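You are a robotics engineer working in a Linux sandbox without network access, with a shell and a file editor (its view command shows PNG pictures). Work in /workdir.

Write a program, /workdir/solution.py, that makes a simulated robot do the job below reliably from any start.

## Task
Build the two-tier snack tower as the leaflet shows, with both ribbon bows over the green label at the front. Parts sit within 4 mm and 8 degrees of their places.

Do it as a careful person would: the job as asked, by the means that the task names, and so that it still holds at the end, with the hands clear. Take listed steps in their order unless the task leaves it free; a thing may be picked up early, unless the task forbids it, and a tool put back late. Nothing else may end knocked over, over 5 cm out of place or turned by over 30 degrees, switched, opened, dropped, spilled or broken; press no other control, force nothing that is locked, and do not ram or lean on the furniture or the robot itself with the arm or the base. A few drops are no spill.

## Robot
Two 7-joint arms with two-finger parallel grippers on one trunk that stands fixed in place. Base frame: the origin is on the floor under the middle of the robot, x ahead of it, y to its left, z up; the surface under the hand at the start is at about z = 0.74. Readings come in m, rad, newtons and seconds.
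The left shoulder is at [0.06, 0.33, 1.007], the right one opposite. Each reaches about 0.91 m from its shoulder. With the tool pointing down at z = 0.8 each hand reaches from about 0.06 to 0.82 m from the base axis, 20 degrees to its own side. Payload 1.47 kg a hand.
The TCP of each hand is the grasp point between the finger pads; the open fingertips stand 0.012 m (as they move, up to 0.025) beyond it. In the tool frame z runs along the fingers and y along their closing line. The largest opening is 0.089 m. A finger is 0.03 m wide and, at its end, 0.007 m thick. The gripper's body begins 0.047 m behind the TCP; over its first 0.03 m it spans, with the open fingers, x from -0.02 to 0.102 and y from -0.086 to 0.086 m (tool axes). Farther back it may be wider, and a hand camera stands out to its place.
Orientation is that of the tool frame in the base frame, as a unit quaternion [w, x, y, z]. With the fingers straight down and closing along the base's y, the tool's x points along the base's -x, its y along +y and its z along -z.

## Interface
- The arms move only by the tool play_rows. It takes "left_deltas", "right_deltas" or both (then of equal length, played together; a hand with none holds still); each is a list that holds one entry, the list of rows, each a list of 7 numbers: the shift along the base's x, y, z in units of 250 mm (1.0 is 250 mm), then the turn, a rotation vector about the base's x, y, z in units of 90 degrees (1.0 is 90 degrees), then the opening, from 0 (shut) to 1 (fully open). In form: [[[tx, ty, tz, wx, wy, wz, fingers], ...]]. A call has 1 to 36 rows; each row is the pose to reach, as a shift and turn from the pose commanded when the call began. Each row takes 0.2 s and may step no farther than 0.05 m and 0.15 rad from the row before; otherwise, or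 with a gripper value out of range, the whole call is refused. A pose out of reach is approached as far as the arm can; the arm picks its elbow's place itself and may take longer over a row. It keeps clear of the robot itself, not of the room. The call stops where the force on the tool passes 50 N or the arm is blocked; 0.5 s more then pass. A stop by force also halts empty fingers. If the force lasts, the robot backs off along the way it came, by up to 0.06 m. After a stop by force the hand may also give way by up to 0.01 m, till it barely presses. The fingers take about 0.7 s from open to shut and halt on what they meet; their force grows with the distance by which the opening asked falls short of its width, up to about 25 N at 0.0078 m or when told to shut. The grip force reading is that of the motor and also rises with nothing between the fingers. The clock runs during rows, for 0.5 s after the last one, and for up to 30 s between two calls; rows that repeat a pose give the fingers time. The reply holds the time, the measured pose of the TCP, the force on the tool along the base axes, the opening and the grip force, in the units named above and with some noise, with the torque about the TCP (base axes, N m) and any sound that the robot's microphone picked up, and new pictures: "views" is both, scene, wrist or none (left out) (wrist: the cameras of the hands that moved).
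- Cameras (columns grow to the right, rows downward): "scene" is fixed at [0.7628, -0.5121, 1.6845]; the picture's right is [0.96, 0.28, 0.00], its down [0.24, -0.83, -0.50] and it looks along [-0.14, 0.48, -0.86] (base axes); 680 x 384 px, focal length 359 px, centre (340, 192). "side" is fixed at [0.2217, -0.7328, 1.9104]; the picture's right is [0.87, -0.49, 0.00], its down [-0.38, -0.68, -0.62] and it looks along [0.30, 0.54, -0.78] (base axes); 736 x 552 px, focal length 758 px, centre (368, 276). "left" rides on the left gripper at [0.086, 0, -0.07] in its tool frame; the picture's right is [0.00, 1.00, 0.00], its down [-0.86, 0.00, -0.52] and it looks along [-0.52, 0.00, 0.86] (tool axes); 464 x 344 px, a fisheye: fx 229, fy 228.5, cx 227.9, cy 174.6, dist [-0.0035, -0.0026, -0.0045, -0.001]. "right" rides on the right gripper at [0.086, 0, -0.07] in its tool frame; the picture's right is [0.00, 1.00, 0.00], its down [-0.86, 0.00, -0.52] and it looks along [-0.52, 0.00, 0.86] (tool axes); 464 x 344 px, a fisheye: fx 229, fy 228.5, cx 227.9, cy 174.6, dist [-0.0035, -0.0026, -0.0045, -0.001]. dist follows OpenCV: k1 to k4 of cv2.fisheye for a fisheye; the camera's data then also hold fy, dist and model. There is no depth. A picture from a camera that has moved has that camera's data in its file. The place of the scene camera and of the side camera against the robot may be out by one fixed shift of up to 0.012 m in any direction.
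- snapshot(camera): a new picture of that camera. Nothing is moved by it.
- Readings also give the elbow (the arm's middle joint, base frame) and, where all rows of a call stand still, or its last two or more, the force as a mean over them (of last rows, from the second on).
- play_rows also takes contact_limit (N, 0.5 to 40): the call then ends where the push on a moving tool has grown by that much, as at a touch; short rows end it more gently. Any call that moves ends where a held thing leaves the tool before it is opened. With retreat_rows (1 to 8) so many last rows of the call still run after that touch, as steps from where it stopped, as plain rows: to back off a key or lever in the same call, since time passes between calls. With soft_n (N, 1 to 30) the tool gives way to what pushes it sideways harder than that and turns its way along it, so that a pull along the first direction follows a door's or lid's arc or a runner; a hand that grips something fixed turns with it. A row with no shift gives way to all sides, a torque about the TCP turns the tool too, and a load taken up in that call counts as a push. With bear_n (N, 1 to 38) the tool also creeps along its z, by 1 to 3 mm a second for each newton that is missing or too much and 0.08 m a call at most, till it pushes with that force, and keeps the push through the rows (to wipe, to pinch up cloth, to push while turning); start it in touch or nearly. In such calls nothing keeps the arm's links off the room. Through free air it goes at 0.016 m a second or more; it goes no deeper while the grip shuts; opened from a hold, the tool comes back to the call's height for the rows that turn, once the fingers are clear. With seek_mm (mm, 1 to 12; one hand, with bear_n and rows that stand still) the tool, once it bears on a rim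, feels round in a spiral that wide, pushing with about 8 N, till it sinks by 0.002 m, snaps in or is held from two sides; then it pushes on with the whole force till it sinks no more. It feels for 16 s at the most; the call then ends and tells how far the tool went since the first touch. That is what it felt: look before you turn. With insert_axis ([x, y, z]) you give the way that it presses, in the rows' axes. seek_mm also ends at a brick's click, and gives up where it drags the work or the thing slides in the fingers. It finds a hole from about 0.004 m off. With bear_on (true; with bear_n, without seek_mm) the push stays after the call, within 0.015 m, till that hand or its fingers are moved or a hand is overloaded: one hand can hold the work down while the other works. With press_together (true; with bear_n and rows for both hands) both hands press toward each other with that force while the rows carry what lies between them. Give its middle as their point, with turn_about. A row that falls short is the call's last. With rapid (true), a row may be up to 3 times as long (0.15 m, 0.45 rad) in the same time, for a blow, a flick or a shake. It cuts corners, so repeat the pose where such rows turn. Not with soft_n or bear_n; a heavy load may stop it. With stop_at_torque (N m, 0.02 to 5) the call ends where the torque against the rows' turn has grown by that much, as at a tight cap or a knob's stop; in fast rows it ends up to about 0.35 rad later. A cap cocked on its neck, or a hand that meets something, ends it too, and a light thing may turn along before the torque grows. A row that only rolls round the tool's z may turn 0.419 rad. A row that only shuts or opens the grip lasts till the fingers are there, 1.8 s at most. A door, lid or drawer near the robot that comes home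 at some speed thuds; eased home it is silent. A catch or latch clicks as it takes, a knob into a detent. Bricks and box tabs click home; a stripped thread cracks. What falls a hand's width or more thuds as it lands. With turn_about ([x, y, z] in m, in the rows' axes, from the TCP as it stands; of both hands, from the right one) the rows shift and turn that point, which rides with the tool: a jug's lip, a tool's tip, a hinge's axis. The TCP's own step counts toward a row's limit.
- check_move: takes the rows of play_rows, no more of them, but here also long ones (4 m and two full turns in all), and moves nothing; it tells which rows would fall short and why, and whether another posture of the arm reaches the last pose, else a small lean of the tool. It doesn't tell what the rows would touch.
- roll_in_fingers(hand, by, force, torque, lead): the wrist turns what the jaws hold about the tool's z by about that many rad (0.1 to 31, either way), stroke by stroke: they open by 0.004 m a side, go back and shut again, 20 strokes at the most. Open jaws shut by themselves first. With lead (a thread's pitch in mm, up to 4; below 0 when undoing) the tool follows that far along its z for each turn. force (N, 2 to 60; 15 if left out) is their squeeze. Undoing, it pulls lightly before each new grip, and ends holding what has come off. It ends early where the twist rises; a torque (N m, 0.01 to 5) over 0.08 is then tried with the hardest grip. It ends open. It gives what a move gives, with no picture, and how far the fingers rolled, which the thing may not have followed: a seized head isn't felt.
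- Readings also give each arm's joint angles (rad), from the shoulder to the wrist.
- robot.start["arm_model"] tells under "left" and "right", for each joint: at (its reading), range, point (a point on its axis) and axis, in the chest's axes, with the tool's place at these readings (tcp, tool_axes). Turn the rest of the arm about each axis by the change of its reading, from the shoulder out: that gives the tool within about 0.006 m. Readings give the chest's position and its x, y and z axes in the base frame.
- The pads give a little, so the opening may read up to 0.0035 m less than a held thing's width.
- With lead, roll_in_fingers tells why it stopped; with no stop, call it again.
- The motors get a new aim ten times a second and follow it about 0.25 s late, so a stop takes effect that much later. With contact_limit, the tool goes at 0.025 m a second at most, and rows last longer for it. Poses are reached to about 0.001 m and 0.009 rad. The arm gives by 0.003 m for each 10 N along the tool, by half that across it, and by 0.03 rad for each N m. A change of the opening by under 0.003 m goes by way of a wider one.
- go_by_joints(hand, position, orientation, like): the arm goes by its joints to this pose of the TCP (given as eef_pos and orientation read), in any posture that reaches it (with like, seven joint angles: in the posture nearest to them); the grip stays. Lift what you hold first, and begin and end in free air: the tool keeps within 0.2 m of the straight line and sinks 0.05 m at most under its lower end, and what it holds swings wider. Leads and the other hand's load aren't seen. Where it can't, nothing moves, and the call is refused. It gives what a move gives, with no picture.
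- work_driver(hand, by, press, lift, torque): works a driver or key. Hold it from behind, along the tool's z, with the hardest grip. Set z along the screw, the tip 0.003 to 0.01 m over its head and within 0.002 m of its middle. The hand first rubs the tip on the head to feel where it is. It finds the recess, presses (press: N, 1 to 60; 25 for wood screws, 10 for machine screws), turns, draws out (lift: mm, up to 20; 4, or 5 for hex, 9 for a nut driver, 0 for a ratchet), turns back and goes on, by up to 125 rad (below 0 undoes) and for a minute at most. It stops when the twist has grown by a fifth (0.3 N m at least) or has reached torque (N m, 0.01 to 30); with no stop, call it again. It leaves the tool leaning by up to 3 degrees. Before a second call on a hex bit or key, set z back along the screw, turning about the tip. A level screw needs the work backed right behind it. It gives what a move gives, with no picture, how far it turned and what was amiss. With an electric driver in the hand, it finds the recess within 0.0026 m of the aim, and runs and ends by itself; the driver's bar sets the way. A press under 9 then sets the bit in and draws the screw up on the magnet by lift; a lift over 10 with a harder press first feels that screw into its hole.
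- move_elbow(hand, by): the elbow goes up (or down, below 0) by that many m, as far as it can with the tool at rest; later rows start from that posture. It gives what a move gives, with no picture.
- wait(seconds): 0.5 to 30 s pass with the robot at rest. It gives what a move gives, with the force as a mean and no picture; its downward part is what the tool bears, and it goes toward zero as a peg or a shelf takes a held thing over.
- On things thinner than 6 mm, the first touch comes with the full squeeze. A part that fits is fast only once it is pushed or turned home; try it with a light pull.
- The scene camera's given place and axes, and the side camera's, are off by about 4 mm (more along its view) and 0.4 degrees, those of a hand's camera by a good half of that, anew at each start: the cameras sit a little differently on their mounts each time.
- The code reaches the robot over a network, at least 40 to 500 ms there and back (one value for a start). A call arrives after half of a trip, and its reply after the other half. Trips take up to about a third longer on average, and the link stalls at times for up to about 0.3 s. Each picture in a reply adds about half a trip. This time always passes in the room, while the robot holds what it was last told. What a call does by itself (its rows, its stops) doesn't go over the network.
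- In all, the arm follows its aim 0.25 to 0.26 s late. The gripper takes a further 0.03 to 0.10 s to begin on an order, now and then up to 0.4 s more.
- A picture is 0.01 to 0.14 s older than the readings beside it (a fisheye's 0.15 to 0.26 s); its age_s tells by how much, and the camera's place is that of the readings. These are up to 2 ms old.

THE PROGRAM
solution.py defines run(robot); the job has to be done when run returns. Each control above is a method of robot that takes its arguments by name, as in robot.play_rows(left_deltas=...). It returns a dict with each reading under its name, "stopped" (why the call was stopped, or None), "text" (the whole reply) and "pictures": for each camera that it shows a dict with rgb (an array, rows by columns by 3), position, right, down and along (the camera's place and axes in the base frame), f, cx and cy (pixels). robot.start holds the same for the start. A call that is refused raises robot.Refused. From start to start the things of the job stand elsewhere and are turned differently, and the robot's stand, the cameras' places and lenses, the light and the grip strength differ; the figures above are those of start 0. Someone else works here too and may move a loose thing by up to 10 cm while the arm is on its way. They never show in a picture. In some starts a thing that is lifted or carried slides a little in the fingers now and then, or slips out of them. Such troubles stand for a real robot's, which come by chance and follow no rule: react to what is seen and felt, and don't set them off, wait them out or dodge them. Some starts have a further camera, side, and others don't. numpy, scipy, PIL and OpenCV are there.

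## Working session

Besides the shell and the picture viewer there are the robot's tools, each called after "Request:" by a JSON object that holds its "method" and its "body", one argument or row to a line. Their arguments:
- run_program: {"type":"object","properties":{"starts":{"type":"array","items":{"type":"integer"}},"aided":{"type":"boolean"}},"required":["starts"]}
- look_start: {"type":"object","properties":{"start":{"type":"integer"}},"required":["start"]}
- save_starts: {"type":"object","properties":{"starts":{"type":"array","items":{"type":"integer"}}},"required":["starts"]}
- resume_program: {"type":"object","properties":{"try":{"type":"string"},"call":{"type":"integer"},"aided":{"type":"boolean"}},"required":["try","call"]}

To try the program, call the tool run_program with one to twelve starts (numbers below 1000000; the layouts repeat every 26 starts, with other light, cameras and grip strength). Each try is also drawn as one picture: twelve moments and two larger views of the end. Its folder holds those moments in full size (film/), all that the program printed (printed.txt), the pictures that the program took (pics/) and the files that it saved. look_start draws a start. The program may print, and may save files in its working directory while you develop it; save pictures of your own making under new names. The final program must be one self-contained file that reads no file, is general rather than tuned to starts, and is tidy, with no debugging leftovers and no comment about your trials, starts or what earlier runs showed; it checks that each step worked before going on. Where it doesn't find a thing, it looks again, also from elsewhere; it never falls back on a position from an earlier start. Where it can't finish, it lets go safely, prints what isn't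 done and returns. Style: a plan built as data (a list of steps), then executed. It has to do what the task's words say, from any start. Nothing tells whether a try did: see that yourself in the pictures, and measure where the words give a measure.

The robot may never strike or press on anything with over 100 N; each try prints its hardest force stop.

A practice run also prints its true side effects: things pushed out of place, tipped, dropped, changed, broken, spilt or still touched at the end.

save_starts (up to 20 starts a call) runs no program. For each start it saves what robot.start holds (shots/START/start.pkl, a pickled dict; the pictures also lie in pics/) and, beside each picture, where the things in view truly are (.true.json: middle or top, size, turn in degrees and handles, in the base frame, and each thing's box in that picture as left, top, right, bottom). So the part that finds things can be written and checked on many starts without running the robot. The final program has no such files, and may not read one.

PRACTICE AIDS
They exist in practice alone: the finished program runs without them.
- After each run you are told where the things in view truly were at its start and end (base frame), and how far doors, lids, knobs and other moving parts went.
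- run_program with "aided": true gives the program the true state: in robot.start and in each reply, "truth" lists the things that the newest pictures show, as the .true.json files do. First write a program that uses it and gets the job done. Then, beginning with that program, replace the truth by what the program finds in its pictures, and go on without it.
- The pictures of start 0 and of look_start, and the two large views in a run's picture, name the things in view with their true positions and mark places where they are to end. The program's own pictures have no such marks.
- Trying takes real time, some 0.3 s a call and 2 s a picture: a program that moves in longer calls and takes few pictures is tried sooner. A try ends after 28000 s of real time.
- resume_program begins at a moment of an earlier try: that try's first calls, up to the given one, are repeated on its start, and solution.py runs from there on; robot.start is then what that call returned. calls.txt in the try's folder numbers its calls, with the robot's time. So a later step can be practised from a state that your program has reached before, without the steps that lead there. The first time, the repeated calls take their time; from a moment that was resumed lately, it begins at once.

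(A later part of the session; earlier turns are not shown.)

```bash
cd /workdir/dev; cat p8_planner.py
```

```text
# ---------------------------------------------------------------- choosing grips and routes

CRUISE = 0.868
RELEASE_GAP = 0.004


@dataclass(eq=False)
class Grip:
    """The tool's pose in a part's frame, the part's width there and the room left beside it.

    A skew grip takes a standing pack a little askew, and may hold it by its corners.
    """
    frame: np.ndarray
    width: float
    cost: float = 0.0
    gap: float = 0.007
    skew: bool = False

    @property
    def opening(self):
        return self.width + 2 * self.gap


def jaws(point, yaw, tilt, beyond):
    """A tool that closes along y turned by yaw, leans by tilt, and has its fingertips so far beyond the point."""
    return pose(point) @ turn(Z, yaw) @ turn(Y, -tilt) @ shift(z=0.0244 - beyond) @ POINTING_DOWN


def box_grips(shape):
    thick, wide, tall = shape.size
    out = []
    for yaw in range(0, 360, 90):
        width, depth = (thick, wide) if yaw % 180 else (wide, thick)
        for tilt in range(-90, 91, 15):
            sine, cosine = math.sin(math.radians(tilt)), math.cos(math.radians(tilt))
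            overshoot = 0.010 * abs(sine) + FINGER_HALF * cosine - depth / 2 + 0.0035
            aside = math.copysign(max(overshoot, 0), -tilt) if abs(tilt) > 30 else 0
            for down, extra in ((0.011 + 0.008 * abs(sine), 0), (0.036, 0.6))[:1 + (abs(tilt) > 30)]:
                frame = jaws(apply(turn(Z, yaw), (aside, 0, tall - down)), yaw, tilt, 0.010)
                for end in (pose(), shift(z=tall) @ turn(X, 180)):
                    out += [Grip(end @ frame, width, extra), Grip(end @ frame, width, extra + 1, 0.004)]
                    for skew in (-45, -35, -20, -10, 10, 20, 35, 45) if 40 < abs(tilt) < 65 else ():
                        span = np.abs(turn(Z, skew)[0, :2]) @ (width, depth)
                        out.append(Grip(end @ turn(Z, skew) @ frame, width, extra + 2 + abs(skew) / 4, 0.0045 + abs(span - width) / 2, True))
    return out


def hoop_grips(shape):
    bow = (-shape.size[0] / 2 - 0.0155, 0, 0.007)
    return [Grip(jaws(bow, 0, tilt, 0.0034), 0.058, abs(tilt - 15) / 15, 0.008) for tilt in (15, 25)]


GRIPS = {shape: box_grips(shape) for shape in BOXES} | {shape: hoop_grips(shape) for shape in HOOPS} | {
    BASE: [Grip(jaws(pocket(0.0375, side, BASE_TOP)[:3, 3], side + yaw, tilt, 0.012), 0.033, gap=0.006)
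           for side in range(0, 360, 90) for yaw in (90, -90) for tilt in (0,)],
    TIER: [Grip(jaws((0, 0, POST_TOP - 0.020), yaw, tilt, 0.012), 0.026, gap=0.010)
           for yaw in range(0, 360, 15) for tilt in (0, 15, 30)],
    TOPPER: [Grip(jaws((0, 0, 0.017), -90, tilt, 0.012), 0.014, gap=0.009) for tilt in (0, -15, -30, 15)]
            + [Grip(jaws((0, 0, 0.0385), yaw, tilt, 0.010), 0.051, 2) for yaw in (0, 180) for tilt in (0, 15, 30, 45, -45)],
}


@dataclass
class Route:
    """A straight-line path of the tool, with the posture at its first stop."""
    hand: Hand
    stops: list
    joints: np.ndarray
    cost: float


@dataclass
class Pick:
    thing: Thing
    grip: Grip
    route: Route
    lift: Route


def slant(tools):
    """The angle in degrees between the fingers and straight down."""
    return np.degrees(np.arccos(np.clip(-tools[..., 2, 2], -1, 1)))


def lowest(solids):
    return (solids[:, 2] - extent(solids, Z[None, None])[:, 0]).min()


def highest(solids):
    return (solids[:, 2] + extent(solids, Z[None, None])[:, 0]).max()


class Planner:
    """Finds grips, and paths on which the arm reaches and touches nothing."""

    def __init__(self, scene, hands):
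        self.scene, self.hands = scene, hands

    def obstacles(self, hand, *but):
        return np.vstack([self.scene.room(), POLE, self.scene.solids(*but)] + [other.parked for other in self.hands if other is not hand])

    def rate(self, hand, tools, gripper, obstacles, near=None):
        """Postures and costs of tool poses; the cost is infinite where a pose is out of reach or too tight."""
        joints, cost = hand.arm.solve(tools, near)
        for target in hand.shunned:
            cost += 4 * (np.abs((tools - target)[:, :3] * [1, 1, 1, 3]).max((1, 2)) < 0.3)
        chosen = np.isfinite(cost)
        if chosen.any():
            links = hand.arm.forward(joints[chosen])[1]
            gaps = np.min([clearance(placed(tools[chosen], gripper), obstacles),
                           clearance(placed(tools[chosen], HOUSING), obstacles) - 0.004,
                           clearance(links, obstacles) - 0.008], 0)
            cost[chosen] += np.where(gaps > 0.001, np.clip(1 - gaps / 0.012, 0, 1) ** 2 * 2, np.inf)
        return joints, cost

    def trace(self, hand, stops, gripper, obstacles, near=None):
        """The route through the stops, or None."""
        tools = np.array([stops[0], *line(stops, 0.015)])
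        if near is None:
            (near,), _ = hand.arm.solve(tools[len(tools) // 2])
        joints, cost = self.rate(hand, tools, gripper, obstacles, near)
        if not np.isfinite(cost).all() or np.abs(np.diff(joints[:, 3:], axis=0)).max() > 0.6:
            return None
        return Route(hand, list(stops), joints[0], float(cost.max()))

    def raised(self, hand, tool, solids, height):
        """Poses that have the solids above a height: straight up, then drawn ever nearer to the shoulder."""
        rise = max(0.01, height - lowest(placed(tool, [*solids, *HOUSING]))) * Z
        inward = unit((hand.arm.shoulder - tool[:3, 3]) * [1, 1, 0])
        return [pose(rise + pull * inward) @ tool for pull in (0, 0.025, 0.06)]

    def headroom(self, point, *but):
        """The height that is safely above the things round a point."""
        near = [thing for thing in self.scene.all(*STOCK) if thing not in but and np.linalg.norm((thing.middle - point)[:2]) < 0.13]
        return max([CRUISE] + [highest(thing.solids) + 0.012 for thing in near])

    def approach(self, hand, thing, grip, but=()):
        """The route from above to the grip."""
        tool = thing.frame @ grip.frame
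        near, open_fingers = tool @ shift(z=-0.035), fingers(grip.opening, grip.width)
        for hover in self.raised(hand, near, open_fingers, self.headroom(thing.middle) + 0.005):
            route = self.trace(hand, [hover, near, tool], open_fingers, self.obstacles(hand, thing, *but))
            if route:
                return route
        return None

    def lift(self, hand, thing, grip, near, but=()):
        """The route that takes a gripped thing up, clear of the others."""
        tool, load = thing.frame @ grip.frame, placed(inv(grip.frame), thing.shape.solids)
        free = shift(z=0.034 if thing.shape is TOPPER else 0.012) @ tool
        obstacles = self.obstacles(hand, thing, *but)
        if thing.shape is BASE:
            return self.trace(hand, [tool, free], fingers(grip.width), obstacles, near)
        for top in self.raised(hand, free, load, self.headroom(thing.middle, thing)):
            route = self.trace(hand, [tool, free, top], fingers(grip.width), obstacles, near)
            if route and clearance(placed(np.array(line([free, top], 0.01)), load), obstacles).min() > -0.002:
                return route
        return None

    def options(self, thing, but=()):
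        """Costs, hands and grips with which the thing can be held where it is, the cheapest first."""
        standing = abs(thing.frame[2, 2]) > 0.98
        grips = [grip for grip in GRIPS[thing.shape] if slant(thing.frame @ grip.frame) < 65 and (standing or not grip.skew)]
        out = []
        for width, gap in {(grip.width, grip.gap) for grip in grips}:
            group = [grip for grip in grips if (grip.width, grip.gap) == (width, gap)]
            tools = thing.frame @ np.array([grip.frame for grip in group])
            for hand in self.hands:
                costs = self.rate(hand, tools, fingers(group[0].opening, width), self.obstacles(hand, thing, *but))[1]
                out += [(cost + grip.cost + (angle / 40) ** 2, hand, grip)
                        for cost, grip, angle in zip(costs, group, slant(tools)) if np.isfinite(cost)]
        return sorted(out, key=lambda option: option[0])

    def pick(self, hand, thing, grip, but=()):
        route = self.approach(hand, thing, grip, but)
        lift = route and self.lift(hand, thing, grip, route.joints, but)
        return lift and Pick(thing, grip, route, lift)

    def delivery(self, hand, shape, held, width, goal, drop, but=(), steepest=36):
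        """The route that lowers a held thing straight into a goal, with room to let go and leave."""
        tool, load = goal @ inv(held), placed(held, shape.solids)
        if slant(tool) > steepest:
            return None
        height = max(self.headroom(goal[:3, 3], *but), lowest(placed(goal, shape.solids)) + drop + 0.012)
        above, obstacles = self.raised(hand, tool, load, height)[0], self.obstacles(hand, *but)
        route = self.trace(hand, [above, tool], fingers(width), obstacles)
        opened = fingers(width + 2 * RELEASE_GAP, width)
        if not route or not self.trace(hand, [tool, tool @ shift(z=-0.035)], opened, obstacles, route.joints):
            return None
        loose = self.scene.solids(*but, *[thing for thing in self.scene.things if thing.step or thing.shape is BASE])
        if clearance(placed(np.array(line([above, tool], 0.02)), load), loose).min() < 0.001:
            return None
        route.cost += (slant(tool) / 14) ** 2
        return route

    def installing(self, hand, held, width, step, but=()):
        """The best route to a step's place, and the symmetry of the part that it uses; or None."""
        goal = self.scene.place(step)
        routes = [(self.delivery(hand, step.shape, held @ symmetry, width, goal, step.depth, but), symmetry)
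                  for symmetry in step.shape.symmetries]
        return min((pair for pair in routes if pair[0]), key=lambda pair: pair[0].cost, default=None)

    def spots(self, hand, shape, but=()):
        """The handiest free and level places on the table, and their costs."""
        grid = np.array([(x, y, 0) for x in np.arange(-0.29, 0.13, 0.035) for y in np.arange(-0.42, 0.56, 0.035)])
        points = apply(self.scene.mat, grid)
        points[:, 2] = self.scene.ground(points)
        footprint = 0.03 if shape in BOXES else shape.radius
        frames = np.array([pose(point) for point in points])
        rooms = clearance(placed(frames, [drum(footprint, 0.004, 0.1)]), self.scene.solids(*but), 0.08)
        handy = np.array([0.42, 0.1 * hand.arm.shoulder[1]])
        costs = 4 * np.linalg.norm(points[:, :2] - handy, axis=1) + 25 * (0.08 - rooms)
        costs[(rooms < 0.02) | (np.abs(self.scene.inside_mat(points)) < footprint + 0.005)] = np.inf
        best = np.argsort(costs)[:min(45, np.isfinite(costs).sum())]
        return frames[best], costs[best]

    def staging(self, hand, shape, held, width, rest, accept, but=()):
        """The route that sets a held thing down on a free spot in a resting pose that is accepted; or None."""
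        spots, costs = self.spots(hand, shape, but)
        if slant(rest @ inv(held)) > 65 or not len(spots):
            return None
        goals = (spots[:, None] @ spun(pose(), range(0, 360, 20)) @ rest).reshape(-1, 4, 4)
        opened = fingers(width + 2 * RELEASE_GAP, width)
        costs = costs.repeat(18) + self.rate(hand, goals @ inv(held), opened, self.obstacles(hand, *but))[1]
        for index in np.argsort(costs)[:min(30, np.isfinite(costs).sum())]:
            route = self.delivery(hand, shape, held, width, goals[index], 0, but, 65)
            if route and accept(Thing(shape, goals[index])):
                return route
        return None

    def direct(self, things, step, but=()):
        """The cheapest pick from which a step's place can be reached without letting go; or None."""
        away = (*but, *things) if len(things) == 1 else but
        ways = functools.cache(lambda hand, grip: self.installing(hand, inv(grip.frame), grip.width, step, away))
        best, least = None, np.inf
        options = [(cost, thing, hand, grip) for thing in things for cost, hand, grip in self.options(thing, but)]
        for cost, thing, hand, grip in sorted(options, key=lambda option: option[0]):
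            if cost < least and ways(hand, grip) and cost + ways(hand, grip)[0].cost < least:
                pick = self.pick(hand, thing, grip, but)
                if pick:
                    best, least = pick, cost + ways(hand, grip)[0].cost
        return best

    def setting_down(self, hand, shape, held, width, step, but=(), may_lie=True):
        """The route to the most useful rest for a held thing: fit for the step, else upright, else lying."""
        def serves(thing):
            return self.direct([thing], step, but) is not None

        upright = [shift(z=-lowest(np.array(shape.solids))) @ end for end in shape.symmetries[::4]]
        lying = [rest @ symmetry for rest in shape.rests[1:] for symmetry in shape.symmetries[:4] if may_lie]
        wishes = [(rest, serves) for rest in upright if step and step.shape is shape and shape is not TOPPER]
        wishes += [(rest, self.options) for rest in upright + lying]
        routes = (self.staging(hand, shape, held, width, rest, accept, but) for rest, accept in wishes)
        return next(filter(None, routes), None)

    def indirect(self, things, step, but=()):
        """The cheapest pick after which the thing can be stood on a free spot, or else laid there; or None."""
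        options = [(cost + (min(slant(symmetry @ grip.frame) for symmetry in thing.shape.symmetries) / 40) ** 2, thing, hand, grip)
                   for thing in things for cost, hand, grip in self.options(thing, but)]
        options.sort(key=lambda option: option[0])
        for may_lie, (_, thing, hand, grip) in itertools.product((False, True), options[:30]):
            pick = self.pick(hand, thing, grip, but)
            if pick and self.setting_down(hand, thing.shape, inv(grip.frame), grip.width, step, (*but, thing), may_lie):
                return pick
        return None

    def base_goal(self):
        """Where the base should stand: label to the front, and shifted a little if that helps the work."""
        base = self.scene.one(BASE)
        here = base.frame[:3, 3]
        points = here + level(np.vstack([(0, 0), circle(0.022, 12), circle(0.044, 24)]), 0)
        rooms = clearance(placed(np.array([pose(point) for point in points]), BASE.solids), self.scene.solids(base))
        strain = np.max([np.linalg.norm((points - hand.arm.shoulder)[:, :2], axis=1) for hand in self.hands], 0)
        costs = (np.maximum(strain - 0.66, 0) + 2 * np.maximum(0.075 - self.scene.inside_mat(points), 0)
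                 + 0.2 * np.linalg.norm(points - here, axis=1) + np.maximum(0.025 - rooms, 0))
        costs[1:] += np.where(rooms[1:] < 0.012, np.inf, 0)
        if abs(heading(base.frame)) < 12 and costs[0] - costs.min() < 0.045:
            return base.frame
        return pose(points[costs.argmin()])

    def base_move(self, goal):
        """A pick of the base, and the stops of the tool that carry it toward its goal."""
        base = self.scene.one(BASE)
        for part in (1, 1 / 2, 1 / 3):
            frames = between(base.frame, goal, np.linspace(0, part, 9))
            found = []
            for _, hand, grip in self.options(base):
                stops = [shift(z=0.012) @ frame @ grip.frame for frame in frames]
                route = self.trace(hand, stops, fingers(grip.opening), self.obstacles(hand, base))
                pick = route and self.pick(hand, base, grip)
                if pick and np.abs(pick.route.joints - route.joints)[3:].max() < 0.8:
                    found.append((route.cost, pick, stops))
            if found:
                return min(found, key=lambda option: option[0])[1:]
        raise Trouble("no grip on the base was found")

    def next_pick(self, step):
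        """What to take up next for a step: its part, or else a pack that is in the way; or None."""
        wanted, packs = self.scene.loose(step.shape), self.scene.loose(*BOXES)
        base = self.scene.one(BASE).middle
        strays = [thing for thing in packs if np.linalg.norm((thing.middle - base)[:2]) < 0.11]
        if strays and (pick := self.indirect(strays, step)):
            return pick
        pick = self.direct(wanted, step) or (step.shape in BOXES and self.indirect(wanted, step))
        if pick:
            return pick
        points = np.array([thing.middle for thing in wanted] + [base])
        packs.sort(key=lambda thing: np.linalg.norm(points - thing.middle, axis=1).min())
        for count in (1, 2, 3):
            for blockers in itertools.combinations([thing for thing in packs if thing not in wanted][:4], count):
                if self.direct(wanted, step, blockers) or (step.shape in BOXES and self.indirect(wanted, step, blockers)):
                    if pick := self.indirect(blockers, None):
                        return pick
        return None
```

```bash
cd /workdir/dev; cat p6_scene.py
```

```text
# ---------------------------------------------------------------- what stands where

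STOCK = {BASE: 1, TIER: 1, LARGE_HOOP: 1, SMALL_HOOP: 1, GREEN_PACK: 4, BROWN_PACK: 4, TOFFEE: 4, TOPPER: 1, COLUMN: 1}
TABLE_SPAN = np.array([(-0.41, 0.365), (-0.76, 0.67)])
NOTHING = np.zeros((0, 17))


class Trouble(Exception):
    """A step went wrong in a way that a fresh look may put right."""


class Blocked(Trouble):
    """An arm did not get to where it was sent."""


@dataclass(eq=False)
class Thing:
    """A thing on the table. Once it is in its place, `step` is the step that put it there."""
    shape: Shape
    frame: np.ndarray
    step: object = None

    @property
    def solids(self):
        return placed(self.frame, self.shape.solids)

    @property
    def middle(self):
        return apply(self.frame, self.shape.middle)


def spun(frame, angles):
    return np.array([frame @ turn(Z, angle) for angle in angles])


def fits(shape, frame, place):
    """Whether a part sits in its place as closely as the task asks, with a little to spare."""
    distance, angle = apart(frame @ pose(shape.middle), place @ pose(shape.middle))
    return distance < 0.0037 and angle < 7


def lettering(shape, frame, views):
    """Above zero where the lettered half of a pack's faces is the upper one in its frame."""
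    thick, wide, tall = shape.size
    across, along = np.meshgrid(np.array([-0.36, -0.3, -0.24, 0.24, 0.3, 0.36]) * wide, np.linspace(0.04, 0.96, 46) * tall)
    vote = 0.0
    for view in views:
        sight = apply(inv(frame), view.eye[:3, 3]) - shape.middle
        face = np.dstack([np.full(across.shape, np.sign(sight[0]) * thick / 2), across, along])
        columns, rows = np.moveaxis(view.project(apply(frame, face)), -1, 0)
        shown = np.isin(sample(view.labels, columns, rows, UNSEEN, cv2.INTER_NEAREST), shape.colours)
        if shown.mean() > 0.9 and abs(unit(sight)[0]) > 0.3:
            red = np.log(sample(view.image, columns, rows)[..., 0] + 10.0).mean(1)
            ink = np.abs(red - ndimage.gaussian_filter1d(red, 3, mode="nearest"))
            vote += (ink[25:-2].sum() - ink[2:-25].sum()) * abs(sight[0]) / np.linalg.norm(sight) ** 3
    return vote


class Scene:
    """The mat and the things on the table, as the pictures have shown them."""

    def __init__(self, plan):
        self.plan, self.mat = plan, None
        self.things, self.carried = [], []
        self.rng = np.random.default_rng(0)

    def all(self, *shapes):
        return [thing for thing in self.things if thing.shape in shapes]

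    def one(self, shape):
        if not self.all(shape):
            raise Trouble(f"the {shape.name} is not in sight")
        return self.all(shape)[0]

    def loose(self, *shapes):
        return [thing for thing in self.all(*shapes) if thing.step is None]

    def missing(self):
        return [shape for shape, count in STOCK.items() if len(self.all(shape)) + self.carried.count(shape) < count]

    def solids(self, *but):
        return np.vstack([NOTHING] + [thing.solids for thing in self.things if thing not in but])

    def room(self):
        """Table, mat and the two walls."""
        (near, far), (right, left) = TABLE_SPAN
        return placed(self.mat, [block((near, far), (right, left), (-0.1, 0)),
                                 block(*np.outer(MAT_SIZE / 2, (-1, 1)), (-0.05, MAT_TOP - TABLE)),
                                 block((far, far + 0.2), (-1, 1), (0, 1.5)), block((-1, 1), (left, left + 0.2), (0, 1.5))])

    def inside_mat(self, points):
        """How far points lie inside the mat's edge."""
        return (MAT_SIZE / 2 - np.abs(apply(inv(self.mat), points)[..., :2])).min(-1)

    def ground(self, points):
        return np.where(self.inside_mat(points) > 0, MAT_TOP, TABLE)

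    def on_table(self, points):
        local = apply(inv(self.mat), points)[..., :2]
        return ((local > TABLE_SPAN[:, 0]) & (local < TABLE_SPAN[:, 1])).all(-1)

    def tower(self):
        return [thing for thing in self.things if thing.step or thing.shape is BASE]

    def seated(self, shape):
        return next((thing for thing in self.all(shape) if thing.step), None)

    def move_tower(self, part, frame):
        """Move the whole tower so that one of its parts has this frame."""
        change = frame @ inv(part.frame)
        for thing in self.tower():
            thing.frame = change @ thing.frame

    def open_steps(self):
        return [step for step in self.plan if step.host and not any(thing.step is step for thing in self.things)]

    def place(self, step):
        """The pose that a step's part is to have; None while what bears it is not in its own place."""
        hosts = [thing for thing in self.all(step.host) if thing.step or thing.shape is BASE]
        return hosts[0].frame @ step.offset if hosts else None

    def recognise(self):
        """Mark the loose things that sit in a step's place."""
        for step in self.plan:
            if step in self.open_steps() and (place := self.place(step)) is not None:
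                for thing, symmetry in itertools.product(self.loose(step.shape), step.shape.symmetries):
                    if fits(step.shape, thing.frame @ symmetry, place):
                        thing.frame, thing.step = thing.frame @ symmetry, step
                        break

    def find_mat(self, views):
        maps = [evidence(view.labels, MAT.colours) for view in views]
        frames = np.array([shift(x, y, TABLE) for x in np.arange(0.35, 0.9, 0.02) for y in np.arange(-0.4, 0.4, 0.02)])
        frame = frames[coverage(MAT.patches, frames, views, maps)[0].argmax()]
        self.mat = climb(MAT, frame, views, maps, (0.02, 0.02, 0, 0, 0, 0), self.rng)[0]

    def find_leaflet(self, views):
        starts = [self.mat @ shift(x, y) for x in (0.18, 0.21) for y in np.arange(-0.12, 0.13, 0.03)]
        best = max((fit(LEAFLET, start, views, (0.01, 0.01, 0, 0, 0, 0.03), reach=12) for start in starts),
                   key=lambda result: result.support)
        note("leaflet", (inv(self.mat) @ best.frame)[:3, 3], heading(best.frame), best.support)  #dbg
        self.things = [Thing(LEAFLET, best.frame)] + [thing for thing in self.things if thing.shape is not LEAFLET]

    def maps(self, shape, views, but=()):
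        """The evidence for a shape in each view, without that which other things account for."""
        rivals = self.solids(*but, *[thing for thing in self.things if not set(thing.shape.colours) & set(shape.colours)])
        out = [evidence(view.labels, shape.colours) for view in views]
        return [np.where(view.outline(rivals, 2), np.minimum(weights, 0) * 0.3, weights) for view, weights in zip(views, out)]

    def at_rest(self, shape, frame):
        """The level pose on the table that the frame is close to, if there is one."""
        middle = apply(frame, shape.middle)
        for rest in shape.rests:
            up = rest[2, :3] * (np.sign(frame[2, :3] @ rest[2, :3]) if shape in BOXES else 1)
            slant = np.cross(frame[:3, :3] @ up, Z)
            height = self.ground(middle) + apply(rest, shape.middle)[2]
            if frame[2, :3] @ up > math.cos(math.radians(9)) and abs(middle[2] - height) < 0.0065:
                spin = unit(slant) * math.asin(np.linalg.norm(slant))
                return nudged(frame, shape.middle, np.r_[0, 0, height - middle[2], spin])[0]
        return None

    def refine(self, shape, frame, views, others):
        """Fit the edges: level on the table where that suits them, else freely."""
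        free = fit(shape, frame, views, FREE_SPREAD, others)
        rest = self.at_rest(shape, frame)
        rest = self.at_rest(shape, free.frame) if rest is None else rest
        if rest is None or shape is TOPPER:
            return free
        rested = fit(shape, rest, views, LEVEL_SPREAD, others)
        return rested if rested.support > 0.75 * free.support - 0.05 else free

    def starts(self, shape, views, maps):
        """Rough poses at which the shape covers pixels of its colour, on the table or on the tower."""
        found, others = [], np.vstack([self.solids(*self.all(STAND)), self.room()[2:]])
        towers = self.all(BASE) if self.tower()[1:] else []
        for rest, height in itertools.product(shape.rests, (0, BASE_TOP, 0.106) if towers else (0,)):
            frames = guesses(shape, shift(z=height) @ rest, views, maps, self.ground, 4000, self.rng)
            middles = frames[:, :3, :3] @ shape.middle + frames[:, :3, 3]
            frames = frames[np.linalg.norm((middles - towers[0].middle)[:, :2], axis=1) < 0.12 if height else self.on_table(middles)]
            frames = frames[np.argsort(-coverage(shape.patches, frames, views, maps)[0])[:60]]
            frames = frames[clearance(placed(frames, shape.solids), others) > -0.014]
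            for _ in range(2):
                if len(frames):
                    found.append(climb(shape, frames[0], views, maps, (0.008, 0.008, 0, 0, 0, 0.5), self.rng))
                    frames = frames[np.abs(frames - frames[0]).max((1, 2)) > 0.3]
        found.sort(key=lambda pair: -pair[1])
        frames = [frame for frame, score in found if score > max(0.3 * found[0][1], 30)][:4]
        if not frames:
            return []
        if shape in HOOPS:
            frames = spun(frames[0], range(0, 360, 3))
            return [frames[coverage(shape.patches, frames, views, maps)[0].argmax()]]
        if shape in (BASE, TIER):
            results = [fit(shape, frame, views, 2 * np.array(LEVEL_SPREAD), others, 10) for frame in spun(frames[0], range(0, 90, 15))]
            return [max(results, key=lambda result: result.support).frame]
        tilted = frames[:2] + [frames[0] @ turn(Z, 180)] * (shape is TOPPER)
        spread = (0.006, 0.006, 0.008, 0.25, 0.25, 0.2)
        return frames + [climb(shape, frame, views, maps, spread, self.rng, 10)[0] for frame in tilted]

    def search(self, shape, views):
        """The pose of the surest further thing of this shape, or None."""
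        maps, best, merit = self.maps(shape, views), None, 0
        places = [self.place(step) for step in self.open_steps() if step.shape is shape]
        results = [fit(shape, place, views, SEATED_SPREAD, self.solids()) for place in places if place is not None]
        for result in results + [self.refine(shape, start, views, self.solids()) for start in self.starts(shape, views, maps)]:
            (score,), (area,) = coverage(shape.patches, result.frame, views, maps)
            if score > max(150, 0.5 * area) and result.support > max(0.3, 1.1 - score / area):
                worth = score / area + result.support + 0.15 * math.log(score)
                if worth > merit:
                    best, merit = result.frame, worth
                    info = round(score), round(score / area, 2), round(result.support, 2)  #dbg
        if best is not None: note("search", shape.name, apply(best, shape.middle), *info)  #dbg
        return best

    def complete(self, views):
        """Add the missing things that the views show."""
        for shape in self.missing():
            while shape in self.missing() and (frame := self.search(shape, views)) is not None:
                self.things.append(Thing(shape, frame))
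                self.orient(self.things[-1], views)
                self.recognise()

    def orient(self, thing, views):
        """Settle a new thing's front or top, and the stand that an upright topper must be in."""
        if thing.shape is BASE:
            sides = spun(thing.frame, range(0, 360, 90))
            maps = [(view.labels == GREEN) - 1.0 * np.isin(view.labels, (PAPER, WHITE)) for view in views]
            thing.frame = sides[coverage(LABEL.patches, sides, views, maps)[0].argmax()]
        elif thing.shape is TOPPER and thing.frame[2, 2] > 0.9 and thing.frame[2, 3] < MAT_TOP + 0.05:
            foot = pose(np.r_[thing.frame[:2, 3], self.ground(thing.frame[:3, 3])]) @ turn(Z, heading(thing.frame))
            self.things = [other for other in self.things if other.shape is not STAND] + [Thing(STAND, foot)]
        elif thing.shape in BOXES[1:] and lettering(thing.shape, thing.frame, views) < (-1.5 if thing.frame[2, 2] > 0.9 else 0):
            note("flip", thing.shape.name, thing.middle, lettering(thing.shape, thing.frame, views))  #dbg
            thing.frame = thing.frame @ shift(z=thing.shape.size[2]) @ turn(X, 180)

    def review(self, views, others):
        """The loose things of which the views show neither the colour nor the edges where they were."""
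        gone = []
        for thing in self.loose(*STOCK):
            hiding = np.vstack([self.solids(thing), others])
            right, wrong = presence(thing.shape, thing.frame, views, hiding)
            if wrong > max(120, 0.4 * right) and not (thing.shape is BASE and self.seated(LARGE_HOOP)):
                result = fit(thing.shape, thing.frame, views, SEATED_SPREAD, hiding)
                if result.support < 0.52:
                    note("gone", thing.shape.name, thing.middle, round(right), round(wrong), result.support, result.count)  #dbg
                    gone.append(thing)
        return gone

    def follow(self, views, others):
        """Fit the tower anew by its top tier; tell whether the views bear it out or show too little to say."""
        top = self.seated(TIER) or self.one(BASE)
        hiding = np.vstack([self.solids(top), others])
        result = fit(top.shape, top.frame, views, np.array(SEATED_SPREAD if top.step else LEVEL_SPREAD) / 2, hiding)
        if result.support < 0.75:
            rival = fit(top.shape, top.frame, views, 2 * np.array(LEVEL_SPREAD), hiding, reach=14)
            result = rival if rival.support > result.support + 0.2 else result
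        note("follow", top.shape.name, (result.frame - top.frame)[:3, 3] * 1e3, apart(result.frame, top.frame)[1], result.support, result.count)  #dbg
        if result.support > 0.7 and result.count > 20:
            self.move_tower(top, result.frame)
        return result.support > 0.45 or result.count <= 20

    def find_tower(self, views):
        """Look for a base that has been moved. Its load goes with it."""
        base, tower, things = self.one(BASE), self.tower(), self.things
        self.things = [thing for thing in things if thing not in tower]
        frame, self.things = self.search(BASE, views), things
        if frame is not None:
            alike = spun(frame, range(0, 360, 45 if tower[1:] else 90))
            self.move_tower(base, min(alike, key=lambda turned: apart(turned, base.frame)[1]))

    def update(self, views):
        """Forget the things that have left their places, follow the tower and look for all that is missing."""
        gone = self.review(views, NOTHING)
        self.things = [thing for thing in self.things if thing not in gone or thing.shape is BASE]
        if self.all(BASE) and (self.one(BASE) in gone or not self.follow(views, NOTHING)):
            self.find_tower(views)
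        self.complete(views)
        self.recognise()
```

```bash
cd /workdir/dev; cat p4_shapes.py; cat tools/sum.sh; cat tools/sum.py | head -50
```

```text
# ---------------------------------------------------------------- the parts' shapes

TABLE, MAT_TOP = 0.740, 0.749
MAT_SIZE = np.array([0.32, 0.84])
BASE_TOP, BASE_POCKET_DEPTH, BASE_POCKET_RING = 0.032, 0.018, 0.066
TIER_TOP, TIER_POCKET_DEPTH, TIER_POCKET_RING, TIER_SOCKET_DEPTH, POST_TOP = 0.032, 0.014, 0.036, 0.010, 0.100
PIN_LENGTH, PIN_PROUD = 0.030, 0.002
ROUNDING = 0.00022


def circle(radius, count=48, centre=(0, 0), span=(0, 360)):
    angles = np.radians(np.linspace(*span, count, endpoint=False))
    return radius * np.c_[np.cos(angles), np.sin(angles)] + centre


def oblong(x, y, frame=pose()):
    return apply(frame, np.array([(-x, -y, 0), (x, -y, 0), (x, y, 0), (-x, y, 0)]) / 2)[:, :2]


def level(points, height):
    return np.c_[points, np.full(len(points), height)]


def pieces(outline, pitch):
    """Middles and lengths (as vectors) of short pieces along a closed outline."""
    middles, vectors = [], []
    for a, b in zip(outline, np.roll(outline, -1, 0)):
        count = max(1, round(np.linalg.norm(b - a) / pitch))
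        middles += [a + (b - a) * (k + 0.5) / count for k in range(count)]
        vectors += [(b - a) / count] * count
    return np.array(middles), np.array(vectors)


def rim(outline, height, side=1, walled=True):
    """Edge points as rows: place, direction, normals of the two faces, and whether they meet sharply."""
    middles, vectors = pieces(outline, max(0.004, np.ptp(outline, axis=0).max() / 30))
    along = unit(level(vectors, 0))
    face = np.tile(side * Z, (len(along), 1))
    return np.c_[level(middles, height), along, face, np.cross(along, Z) if walled else face, np.ones(len(along))]


def uprights(outline, bottom, top):
    after = np.cross(unit(level(np.roll(outline, -1, 0) - outline, 0)), Z)
    before = np.roll(after, 1, 0)
    sharp = (after * before).sum(1) < 0.5
    count = max(1, round((top - bottom) / 0.005))
    return np.vstack([np.c_[level(outline, z), np.tile(Z, (len(outline), 1)), before, after, sharp]
                      for z in bottom + (np.arange(count) + 0.5) * (top - bottom) / count])


def prism_edges(outline, bottom, top):
    return np.vstack([rim(outline, top), rim(outline, bottom, -1), uprights(outline, bottom, top)])


def cap(outline, height, pitch, side=1, holes=()):
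    """Patches of a level face as rows: place, and normal times area."""
    low, size = outline.min(0), np.ptp(outline, axis=0)
    counts = np.maximum(1, np.round(size / pitch)).astype(int)
    points = low + (np.indices(counts).reshape(2, -1).T + 0.5) * size / counts
    inside = [[cv2.pointPolygonTest(loop.astype(np.float32), point.tolist(), False) > 0 for point in points]
              for loop in (outline, *holes)]
    points = points[np.array(inside[0]) & ~np.any(inside[1:], 0)]
    return np.c_[level(points, height), np.tile(side * Z * np.prod(size / counts), (len(points), 1))]


def wall(outline, bottom, top, pitch):
    middles, vectors = pieces(outline, pitch)
    count = max(1, round((top - bottom) / pitch))
    step = (top - bottom) / count
    return np.vstack([np.c_[level(middles, bottom + (k + 0.5) * step), np.cross(level(vectors, 0), Z) * step]
                      for k in range(count)])


def prism_patches(outline, bottom, top, pitch):
    return np.vstack([cap(outline, top, pitch), cap(outline, bottom, pitch, -1), wall(outline, bottom, top, pitch)])


def moved(frame, rows):
    """Edge or patch rows in another frame."""
    out = rows.copy()
    for k in range(0, rows.shape[1] - 2, 3):
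        out[:, k:k + 3] = rows[:, k:k + 3] @ frame[:3, :3].T
    out[:, :3] += frame[:3, 3]
    return out


@dataclass(eq=False)
class Shape:
    """A kind of thing. Its frame has the origin in the middle of its foot, z up and its front toward -x."""
    name: str
    colours: tuple
    edges: np.ndarray
    patches: np.ndarray
    solids: list
    rests: list = field(default_factory=lambda: [pose()])
    size: tuple = None
    symmetries: list = field(default_factory=lambda: [pose()])

    def __post_init__(self):
        self.middle = (self.edges[:, :3].min(0) + self.edges[:, :3].max(0)) / 2
        self.radius = np.linalg.norm(self.edges[:, :3] - self.middle, axis=1).max()


def box_shape(name, colour, thick, wide, tall, may_lie=True):
    outline = oblong(thick, wide)
    lying = [shift(z=thick / 2) @ turn(Y, 90), shift(z=wide / 2) @ turn(X, 90)][:may_lie * (1 + (thick != wide))]
    ends = [pose(), shift(z=tall) @ turn(X, 180)][:1 + (thick == wide)]
    edges = prism_edges(oblong(thick - 2 * ROUNDING, wide - 2 * ROUNDING), ROUNDING, tall - ROUNDING)
    return Shape(name, (colour,), edges, prism_patches(outline, 0, tall, wide / 4),
                 [solid(shift(z=tall / 2), (thick / 2, wide / 2, tall / 2))],
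                 [pose()] + [rest @ shift(z=-tall / 2) for rest in lying], (thick, wide, tall),
                 [end @ turn(Z, angle) for end in ends for angle in range(0, 360, 90 if thick == wide else 180)])


def pocket(ring, degrees, height):
    """The frame of a pocket, so many degrees round from the front."""
    return turn(Z, degrees) @ shift(-ring, 0, height)


def base_shape():
    holes = [oblong(0.024, 0.040, pocket(BASE_POCKET_RING, a, 0)) for a in range(0, 360, 45)] + [oblong(0.042, 0.042)]
    white = circle(0.0895, 96)
    edges = [rim(hole, BASE_TOP, walled=False) for hole in holes] + [rim(white, BASE_TOP)]
    return Shape("base", (WHITE, YELLOW, PAPER), np.vstack(edges), cap(white, BASE_TOP, 0.009, holes=holes),
                 [drum(0.108, 0, 0.012), drum(0.0895, 0, BASE_TOP)])


def label_shape():
    patches = np.array([np.r_[pocket(0.0895, angle, height)[:3, 3], -1.6e-5 * turn(Z, angle)[:3, 0]]
                        for angle in np.arange(-15, 16, 2.5) for height in (0.018, 0.022, 0.026)])
    return Shape("label", (GREEN,), patches, patches, [])


def tier_shape():
    holes = [oblong(0.018, 0.034, pocket(TIER_POCKET_RING, a, 0)) for a in range(0, 360, 90)]
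    white, post = circle(0.058, 64), circle(0.013, 32)
    edges = [rim(hole, TIER_TOP, walled=False) for hole in holes] + [rim(white, TIER_TOP), rim(post, POST_TOP)]
    edges += [uprights(post, TIER_TOP + 0.01, POST_TOP), rim(circle(0.0035, 12), POST_TOP, walled=False)]
    return Shape("upper tier", (WHITE, YELLOW, PAPER), np.vstack(edges),
                 cap(white, TIER_TOP, 0.007, holes=holes + [post]),
                 [drum(0.049, 0, 0.010), drum(0.066, 0.010, 0.014), drum(0.058, 0.010, TIER_TOP),
                  drum(0.013, TIER_TOP, POST_TOP)], symmetries=[turn(Z, angle) for angle in range(0, 360, 90)])


def hoop_shape(name, radius):
    tall, thick = 0.026, 0.003
    outer, inner = circle(radius, 72), circle(radius - thick, 72)[::-1]
    knot = oblong(0.018, 0.014, shift(-radius - 0.009))
    edges = np.vstack([prism_edges(outer, 0, tall), prism_edges(inner, 0, tall), rim(knot, 0.024)])
    crown = np.c_[level(circle(radius - thick / 2, 36), tall), np.tile(Z * thick * radius * np.pi / 18, (36, 1))]
    patches = np.vstack([wall(outer[::2], 0, tall, 0.012), wall(inner[::2], 0, tall, 0.012), crown,
                         prism_patches(knot, 0.002, 0.024, 0.007)])
    band = [solid(pocket(radius - thick / 2, a, tall / 2), (thick / 2, radius * np.pi / 24, tall / 2))
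            for a in range(0, 360, 15)]
    bow = block((-radius - 0.017, -radius), (-0.029, 0.029), (0.002, 0.024))
    return Shape(name, (RED,), edges, patches, band + [bow], size=(2 * radius, 2 * radius, tall))


def topper_shape():
    centre, half = np.array([0, 0.038]), 0.006
    hollow = centre + 0.0053 * np.array([math.cos(math.radians(126)), math.sin(math.radians(126))])
    crescent = np.vstack([circle(0.0258, 26, centre, (173, 440)), circle(0.0227, 24, hollow, (419, 174))])
    neck, pin = circle(0.007, 16), circle(0.00275, 16)
    upright = pose(axes=np.array([Y, Z, X]).T)
    edges = np.vstack([moved(upright, prism_edges(crescent, -half, half)), uprights(neck, 0, 0.012),
                       rim(neck, 0, -1), uprights(pin, 0.003 - PIN_LENGTH, -0.001)])
    patches = np.vstack([moved(upright, cap(crescent, side * half, 0.003, side)) for side in (1, -1)]
                        + [moved(upright, wall(crescent[::2], -half, half, 0.007)), wall(neck[::2], 0, 0.012, 0.005)])
    solids = [solid(shift(z=centre[1]) @ upright, (0, 0, half), disc=0.0258),
              drum(0.007, 0, 0.012), drum(0.00275, -PIN_LENGTH, 0)]
    rests = [shift(z=0.036 + PIN_PROUD)] + [shift(z=half) @ turn(Y, a) @ shift(z=-0.03) for a in (90, -90)]
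    return Shape("crescent topper", (YELLOW,), edges, patches, solids, rests)


def leaflet_shape():
    slope = shift(-0.005, 0, 0.005) @ turn(Y, -60) @ shift(0.153)
    sheet = oblong(0.306, 0.42)
    return Shape("leaflet", (PAPER, WHITE, CARD, BROWN, YELLOW, GREEN, RED), moved(slope, rim(sheet, 0, walled=False)),
                 moved(slope, cap(sheet, 0, 0.025)),
                 [solid(slope @ shift(z=-0.002), (0.153, 0.21, 0.002)), block((0.02, 0.17), (-0.21, 0.21), (0, 0.004)),
                  block((0.135, 0.17), (-0.21, 0.21), (0, 0.25))])


MAT = Shape("mat", (BLUE,), rim(oblong(*MAT_SIZE), MAT_TOP - TABLE), cap(oblong(*MAT_SIZE), MAT_TOP - TABLE, 0.025), [])
LEAFLET, BASE, TIER, TOPPER = leaflet_shape(), base_shape(), tier_shape(), topper_shape()
LABEL = label_shape()
LARGE_HOOP, SMALL_HOOP = hoop_shape("large hoop", 0.0855), hoop_shape("small hoop", 0.052)
COLUMN = box_shape("card column", CARD, 0.040, 0.040, 0.094)
GREEN_PACK = box_shape("green pack", GREEN, 0.022, 0.038, 0.092)
BROWN_PACK = box_shape("brown pack", BROWN, 0.022, 0.038, 0.092)
TOFFEE = box_shape("toffee bar", YELLOW, 0.016, 0.032, 0.070)
STAND = box_shape("topper's stand", CARD, 0.036, 0.056, 0.036, may_lie=False)
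BOXES, HOOPS = (COLUMN, GREEN_PACK, BROWN_PACK, TOFFEE), (LARGE_HOOP, SMALL_HOOP)


#!/bin/bash
# summary of a run's notes
for d in /workdir/runs/$1_start*; do f=$d/notes.txt
echo "== $(basename $d): picks $(grep -c '] fetch' $f) inserts $(grep -c INSERT $f) seeks $(grep -c SOUGHT $f) refused $(grep -c '] refused' $f) $(grep '] cpu' $f)"
grep -E "Trouble|by rows|posture|SOUND|missing" $f | cut -c1-${W:-150} | head -${N:-12}
grep " final " $f | sed 's/[][]/ /g' | awk '{n=NF; d=sqrt($(n-5)^2+$(n-4)^2+$(n-3)^2); if(d>m){m=d;w=$3} if($(n-2)>a){a=$(n-2);u=$3}} END{if(m)printf "   final worst %.1f mm (%s) %.1f deg (%s)\n",m,w,a,u}'
done
import json,glob,pickle
for s in range(26):
    th={}
    for f in glob.glob(f'shots/{s}/pics/*.true.json'):
        for t in json.load(open(f))['things']:
            th[(t['name'],tuple(t['centre']))]=t
    st=pickle.load(open(f'shots/{s}/start.pkl','rb'))
    print('---',s,list(st['pictures']),st['left_eef_pos'],st['right_eef_pos'],st['chest position'],st['left_orientation'], st['pictures']['scene']['position'])
    print('   ',' | '.join(f"{t['name'][:5]} {t['centre'][0]:.2f},{t['centre'][1]:.2f},{t['foot_top_z'][0]:.3f} y{t['yaw']:.0f}"+(f" TILT{t['tilt']} top{t['foot_top_z'][1]}" if t['tilt'] else '') for k,t in sorted(th.items()) if t['name'][:3] in('tow','upp','lar','car') or t['tilt']))
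    P=[t['centre'] for t in th.values() if t['name'][:3] in('pan','cho','tof')]
    import numpy as np
    P=np.array(P); d=np.linalg.norm(P[:,None,:2]-P[None,:,:2],axis=2)+np.eye(len(P))
    print('    range',P.min(0),P.max(0),'mind',d.min().round(3))
```

```bash
cd /workdir/dev; N=14 W=170 bash tools/sum.sh 016
```

```text
== 016_start30: picks 27 inserts 22 seeks 0 refused 1 [679] cpu 68.8 clock 1.36e+03
[170] by rows True [ 0.37 -0.14  0.15  2.2  -1.65  0.62  0.92] [ 0.45 -0.15  0.07  2.2  -1.66  0.63  0.93]
[436] Trouble, put a toffee bar at the left of the upper tier: the toffee bar looks different from close by.
[606] Trouble, put the crescent in the post: the crescent topper is not where it was.
[614] Trouble, put the crescent in the post: no grip on the crescent topper was found.
[622] Trouble, put the crescent in the post: no grip on the crescent topper was found.
[630] Trouble, put the crescent in the post: no grip on the crescent topper was found.
[638] Trouble, put the crescent in the post: no grip on the crescent topper was found.
[646] Trouble, put the crescent in the post: no grip on the crescent topper was found.
[654] Trouble, put the crescent in the post: no grip on the crescent topper was found.
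[662] Trouble, put the crescent in the post: no grip on the crescent topper was found.
[670] Trouble, put the crescent in the post: no grip on the crescent topper was found.
== 016_start34: picks 11 inserts 9 seeks 0 refused 0 [310] cpu 55.2 clock 528
[253] Trouble, put a brown pack at the front left of the base: the brown pack is not where it was.
[261] Trouble, put a brown pack at the front left of the base: no grip on the brown pack was found.
[267] Trouble, put a brown pack at the front left of the base: no grip on the brown pack was found.
[273] Trouble, put a brown pack at the front left of the base: no grip on the brown pack was found.
[279] Trouble, put a brown pack at the front left of the base: no grip on the brown pack was found.
[285] Trouble, put a brown pack at the front left of the base: no grip on the brown pack was found.
[291] Trouble, put a brown pack at the front left of the base: no grip on the brown pack was found.
[297] Trouble, put a brown pack at the front left of the base: no grip on the brown pack was found.
[303] Trouble, put a brown pack at the front left of the base: no grip on the brown pack was found.
== 016_start44: picks 21 inserts 20 seeks 0 refused 0 [473] cpu 56.8 clock 760
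   final worst 3.1 mm (green) 1.4 deg (brown)
== 016_start45: picks 33 inserts 20 seeks 1 refused 0 [1090] cpu 218 clock 2.01e+03
[68] Trouble, stand the column in the base's middle: the card column slipped out of the fingers.
[162] SOUND heard: thud
[162] Trouble, put a green pack at the left of the base: the green pack slipped out of the fingers.
[163] posture [ 0.72  0.55  0.02  1.29 -0.01  1.3  -0.82] [ 0.07  0.06  0.06  2.18  0.7   0.56 -1.23]
[337] SOUND heard: thud
[337] Trouble, put a brown pack at the back left of the base: the brown pack slipped out of the fingers.
[557] Trouble, put a toffee bar at the front of the upper tier: the toffee bar is not where it was.
[568] Trouble, put a toffee bar at the front of the upper tier: the toffee bar looks different from close by.
[640] Trouble, check the whole tower: a part is out of its place.
[652] Trouble, check the whole tower: a part is out of its place.
[652] Trouble, put a brown pack at the back right of the base: no grip on the brown pack was found.
[658] missing ['brown pack']
[681] missing ['brown pack']
[707] Trouble, put a brown pack at the back right of the base: no grip on the brown pack was found.
   final worst 3.8 mm (brown) 2.2 deg (brown)
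== 016_start55: picks 33 inserts 19 seeks 1 refused 1 [703] cpu 74.5 clock 1.19e+03
[158] Trouble, put a green pack at the front of the base: the green pack is not where it was.
[189] by rows False [ 1.41  0.51  0.03  1.99 -1.1   1.3   2.49] [ 1.16 -0.03 -0.04  1.8  -0.    1.36  1.12]
[189] posture [ 1.41  0.51  0.03  1.99 -1.1   1.3   2.49] [ 1.16 -0.03 -0.04  1.8  -0.    1.36  1.12]
[346] Trouble, put a brown pack at the front right of the base: the brown pack is not where it was.
[361] Trouble, put a brown pack at the front right of the base: the brown pack is not where it was.
[402] SOUND heard: thud
[403] Trouble, put a brown pack at the front right of the base: the brown pack slipped out of the fingers.
[419] Trouble, put a brown pack at the front right of the base: the brown pack is not where it was.
[466] Trouble, put a brown pack at the front left of the base: no grip on the brown pack was found.
[667] posture [ 0.18  0.03  0.43  1.84 -0.18  1.06  0.68] [ 0.73  0.02 -0.12  1.86 -0.17  1.05  0.67]
   final worst 2.1 mm (card) 1.3 deg (green)
== 016_start57: picks 7 inserts 6 seeks 2 refused 0 [235] cpu 46.3 clock 500
[90] SOUND heard: thud
[90] Trouble, put a green pack at the back of the base: the green pack slipped out of the fingers.
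[168] Trouble, put a green pack at the front of the base: the green pack is not where it was.
[178] Trouble, put a green pack at the front of the base: no grip on the green pack was found.
[184] Trouble, put a green pack at the front of the base: no grip on the green pack was found.
[191] Trouble, put a green pack at the front of the base: no grip on the green pack was found.
[198] Trouble, put a green pack at the front of the base: no grip on the green pack was found.
[206] Trouble, put a green pack at the front of the base: no grip on the green pack was found.
[213] Trouble, put a green pack at the front of the base: no grip on the green pack was found.
[220] Trouble, put a green pack at the front of the base: no grip on the green pack was found.
[227] Trouble, put a green pack at the front of the base: no grip on the green pack was found.
```

```bash
cd /workdir; grep -n "crescent" runs/016_start30/notes.txt | cut -c1-200 | head -40; ls runs/016_start30 | head -20; ls runs/016_start30/pics | tail -8
```

```text
25:[35] search crescent topper [ 0.7344 -0.3023  0.8038] 1329 0.78 0.62
302:[545] STEP put the crescent in the post 1.08e+03
303:[545] fetch right crescent topper [ 0.7344 -0.3023  0.8038] slant 3.33 0.014 0.009 0.929
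304:[549] track crescent topper [0.07 0.71 0.06] 0.786 0.9 70
307:[557] measure crescent topper [0.4  0.35 5.6 ] 1.66 0.533 30
309:[559] measure crescent topper [0.3043 0.0504 0.934 ] 0.901 0.567 30
311:[562] INSERT put the crescent in the post [ 0.68 -0.01 16.95] 0.194 [-0.7  0.   0.5]
315:[567] measure crescent topper [0.08 0.53 0.47] 1.06 0.462 39
317:[570] INSERT put the crescent in the post [ 0.94  0.46 16.53] 0.235 [-0.3 -0.2  0.7]
321:[575] measure crescent topper [ 0.11  0.01 -0.02] 0.199 0.474 38
323:[578] INSERT put the crescent in the post [-0.14  0.33 16.51] 0.191 [0.2 0.1 0.7]
327:[583] measure crescent topper [ 0.16 -0.5   0.5 ] 0.168 0.543 35
329:[586] INSERT put the crescent in the post [ 0.59  0.72 16.17] 0.409 [ 0.1 -0.1  1.1]
333:[591] measure crescent topper [ 0.18  0.27 -0.16] 1.4 0.447 38
335:[594] INSERT put the crescent in the post [ 1.32 -0.83 16.44] 0.34 [-0.7 -0.4  0.7]
339:[600] measure crescent topper [-0.58  0.23 -0.07] 0.44 0.55 40
342:[606] gone crescent topper [ 0.3626 -0.0293  0.7889] 182 939 0.213 61
343:[606] Trouble, put the crescent in the post: the crescent topper is not where it was.
344:[614] gone crescent topper [ 0.3626 -0.0293  0.7889] 26 1627 0.205 297
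346:[614] search crescent topper [ 0.3485 -0.0662  0.7477] 889 0.79 0.67
347:[614] STEP put the crescent in the post 1.2e+03
348:[614] Trouble, put the crescent in the post: no grip on the crescent topper was found.
350:[622] search crescent topper [ 0.3484 -0.0662  0.7468] 883 0.79 0.68
351:[622] STEP put the crescent in the post 1.22e+03
352:[622] Trouble, put the crescent in the post: no grip on the crescent topper was found.
354:[630] search crescent topper [ 0.3482 -0.0662  0.7467] 876 0.79 0.67
355:[630] STEP put the crescent in the post 1.24e+03
356:[630] Trouble, put the crescent in the post: no grip on the crescent topper was found.
358:[638] search crescent topper [ 0.3484 -0.0664  0.7472] 884 0.8 0.66
359:[638] STEP put the crescent in the post 1.26e+03
360:[638] Trouble, put the crescent in the post: no grip on the crescent topper was found.
362:[646] search crescent topper [ 0.3484 -0.0664  0.7472] 897 0.8 0.68
363:[646] STEP put the crescent in the post 1.28e+03
364:[646] Trouble, put the crescent in the post: no grip on the crescent topper was found.
366:[654] search crescent topper [ 0.3484 -0.0667  0.748 ] 880 0.78 0.64
367:[654] STEP put the crescent in the post 1.3e+03
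368:[654] Trouble, put the crescent in the post: no grip on the crescent topper was found.
370:[662] search crescent topper [ 0.3483 -0.0661  0.7469] 892 0.8 0.66
371:[662] STEP put the crescent in the post 1.32e+03
372:[662] Trouble, put the crescent in the post: no grip on the crescent topper was found.
calls.txt
film
film.png
notes.txt
pics
printed.txt
record.pkl
solution.py
728_right.json
728_right.png
730_right.json
730_right.png
733_right.json
733_right.png
736_right.json
736_right.png
```

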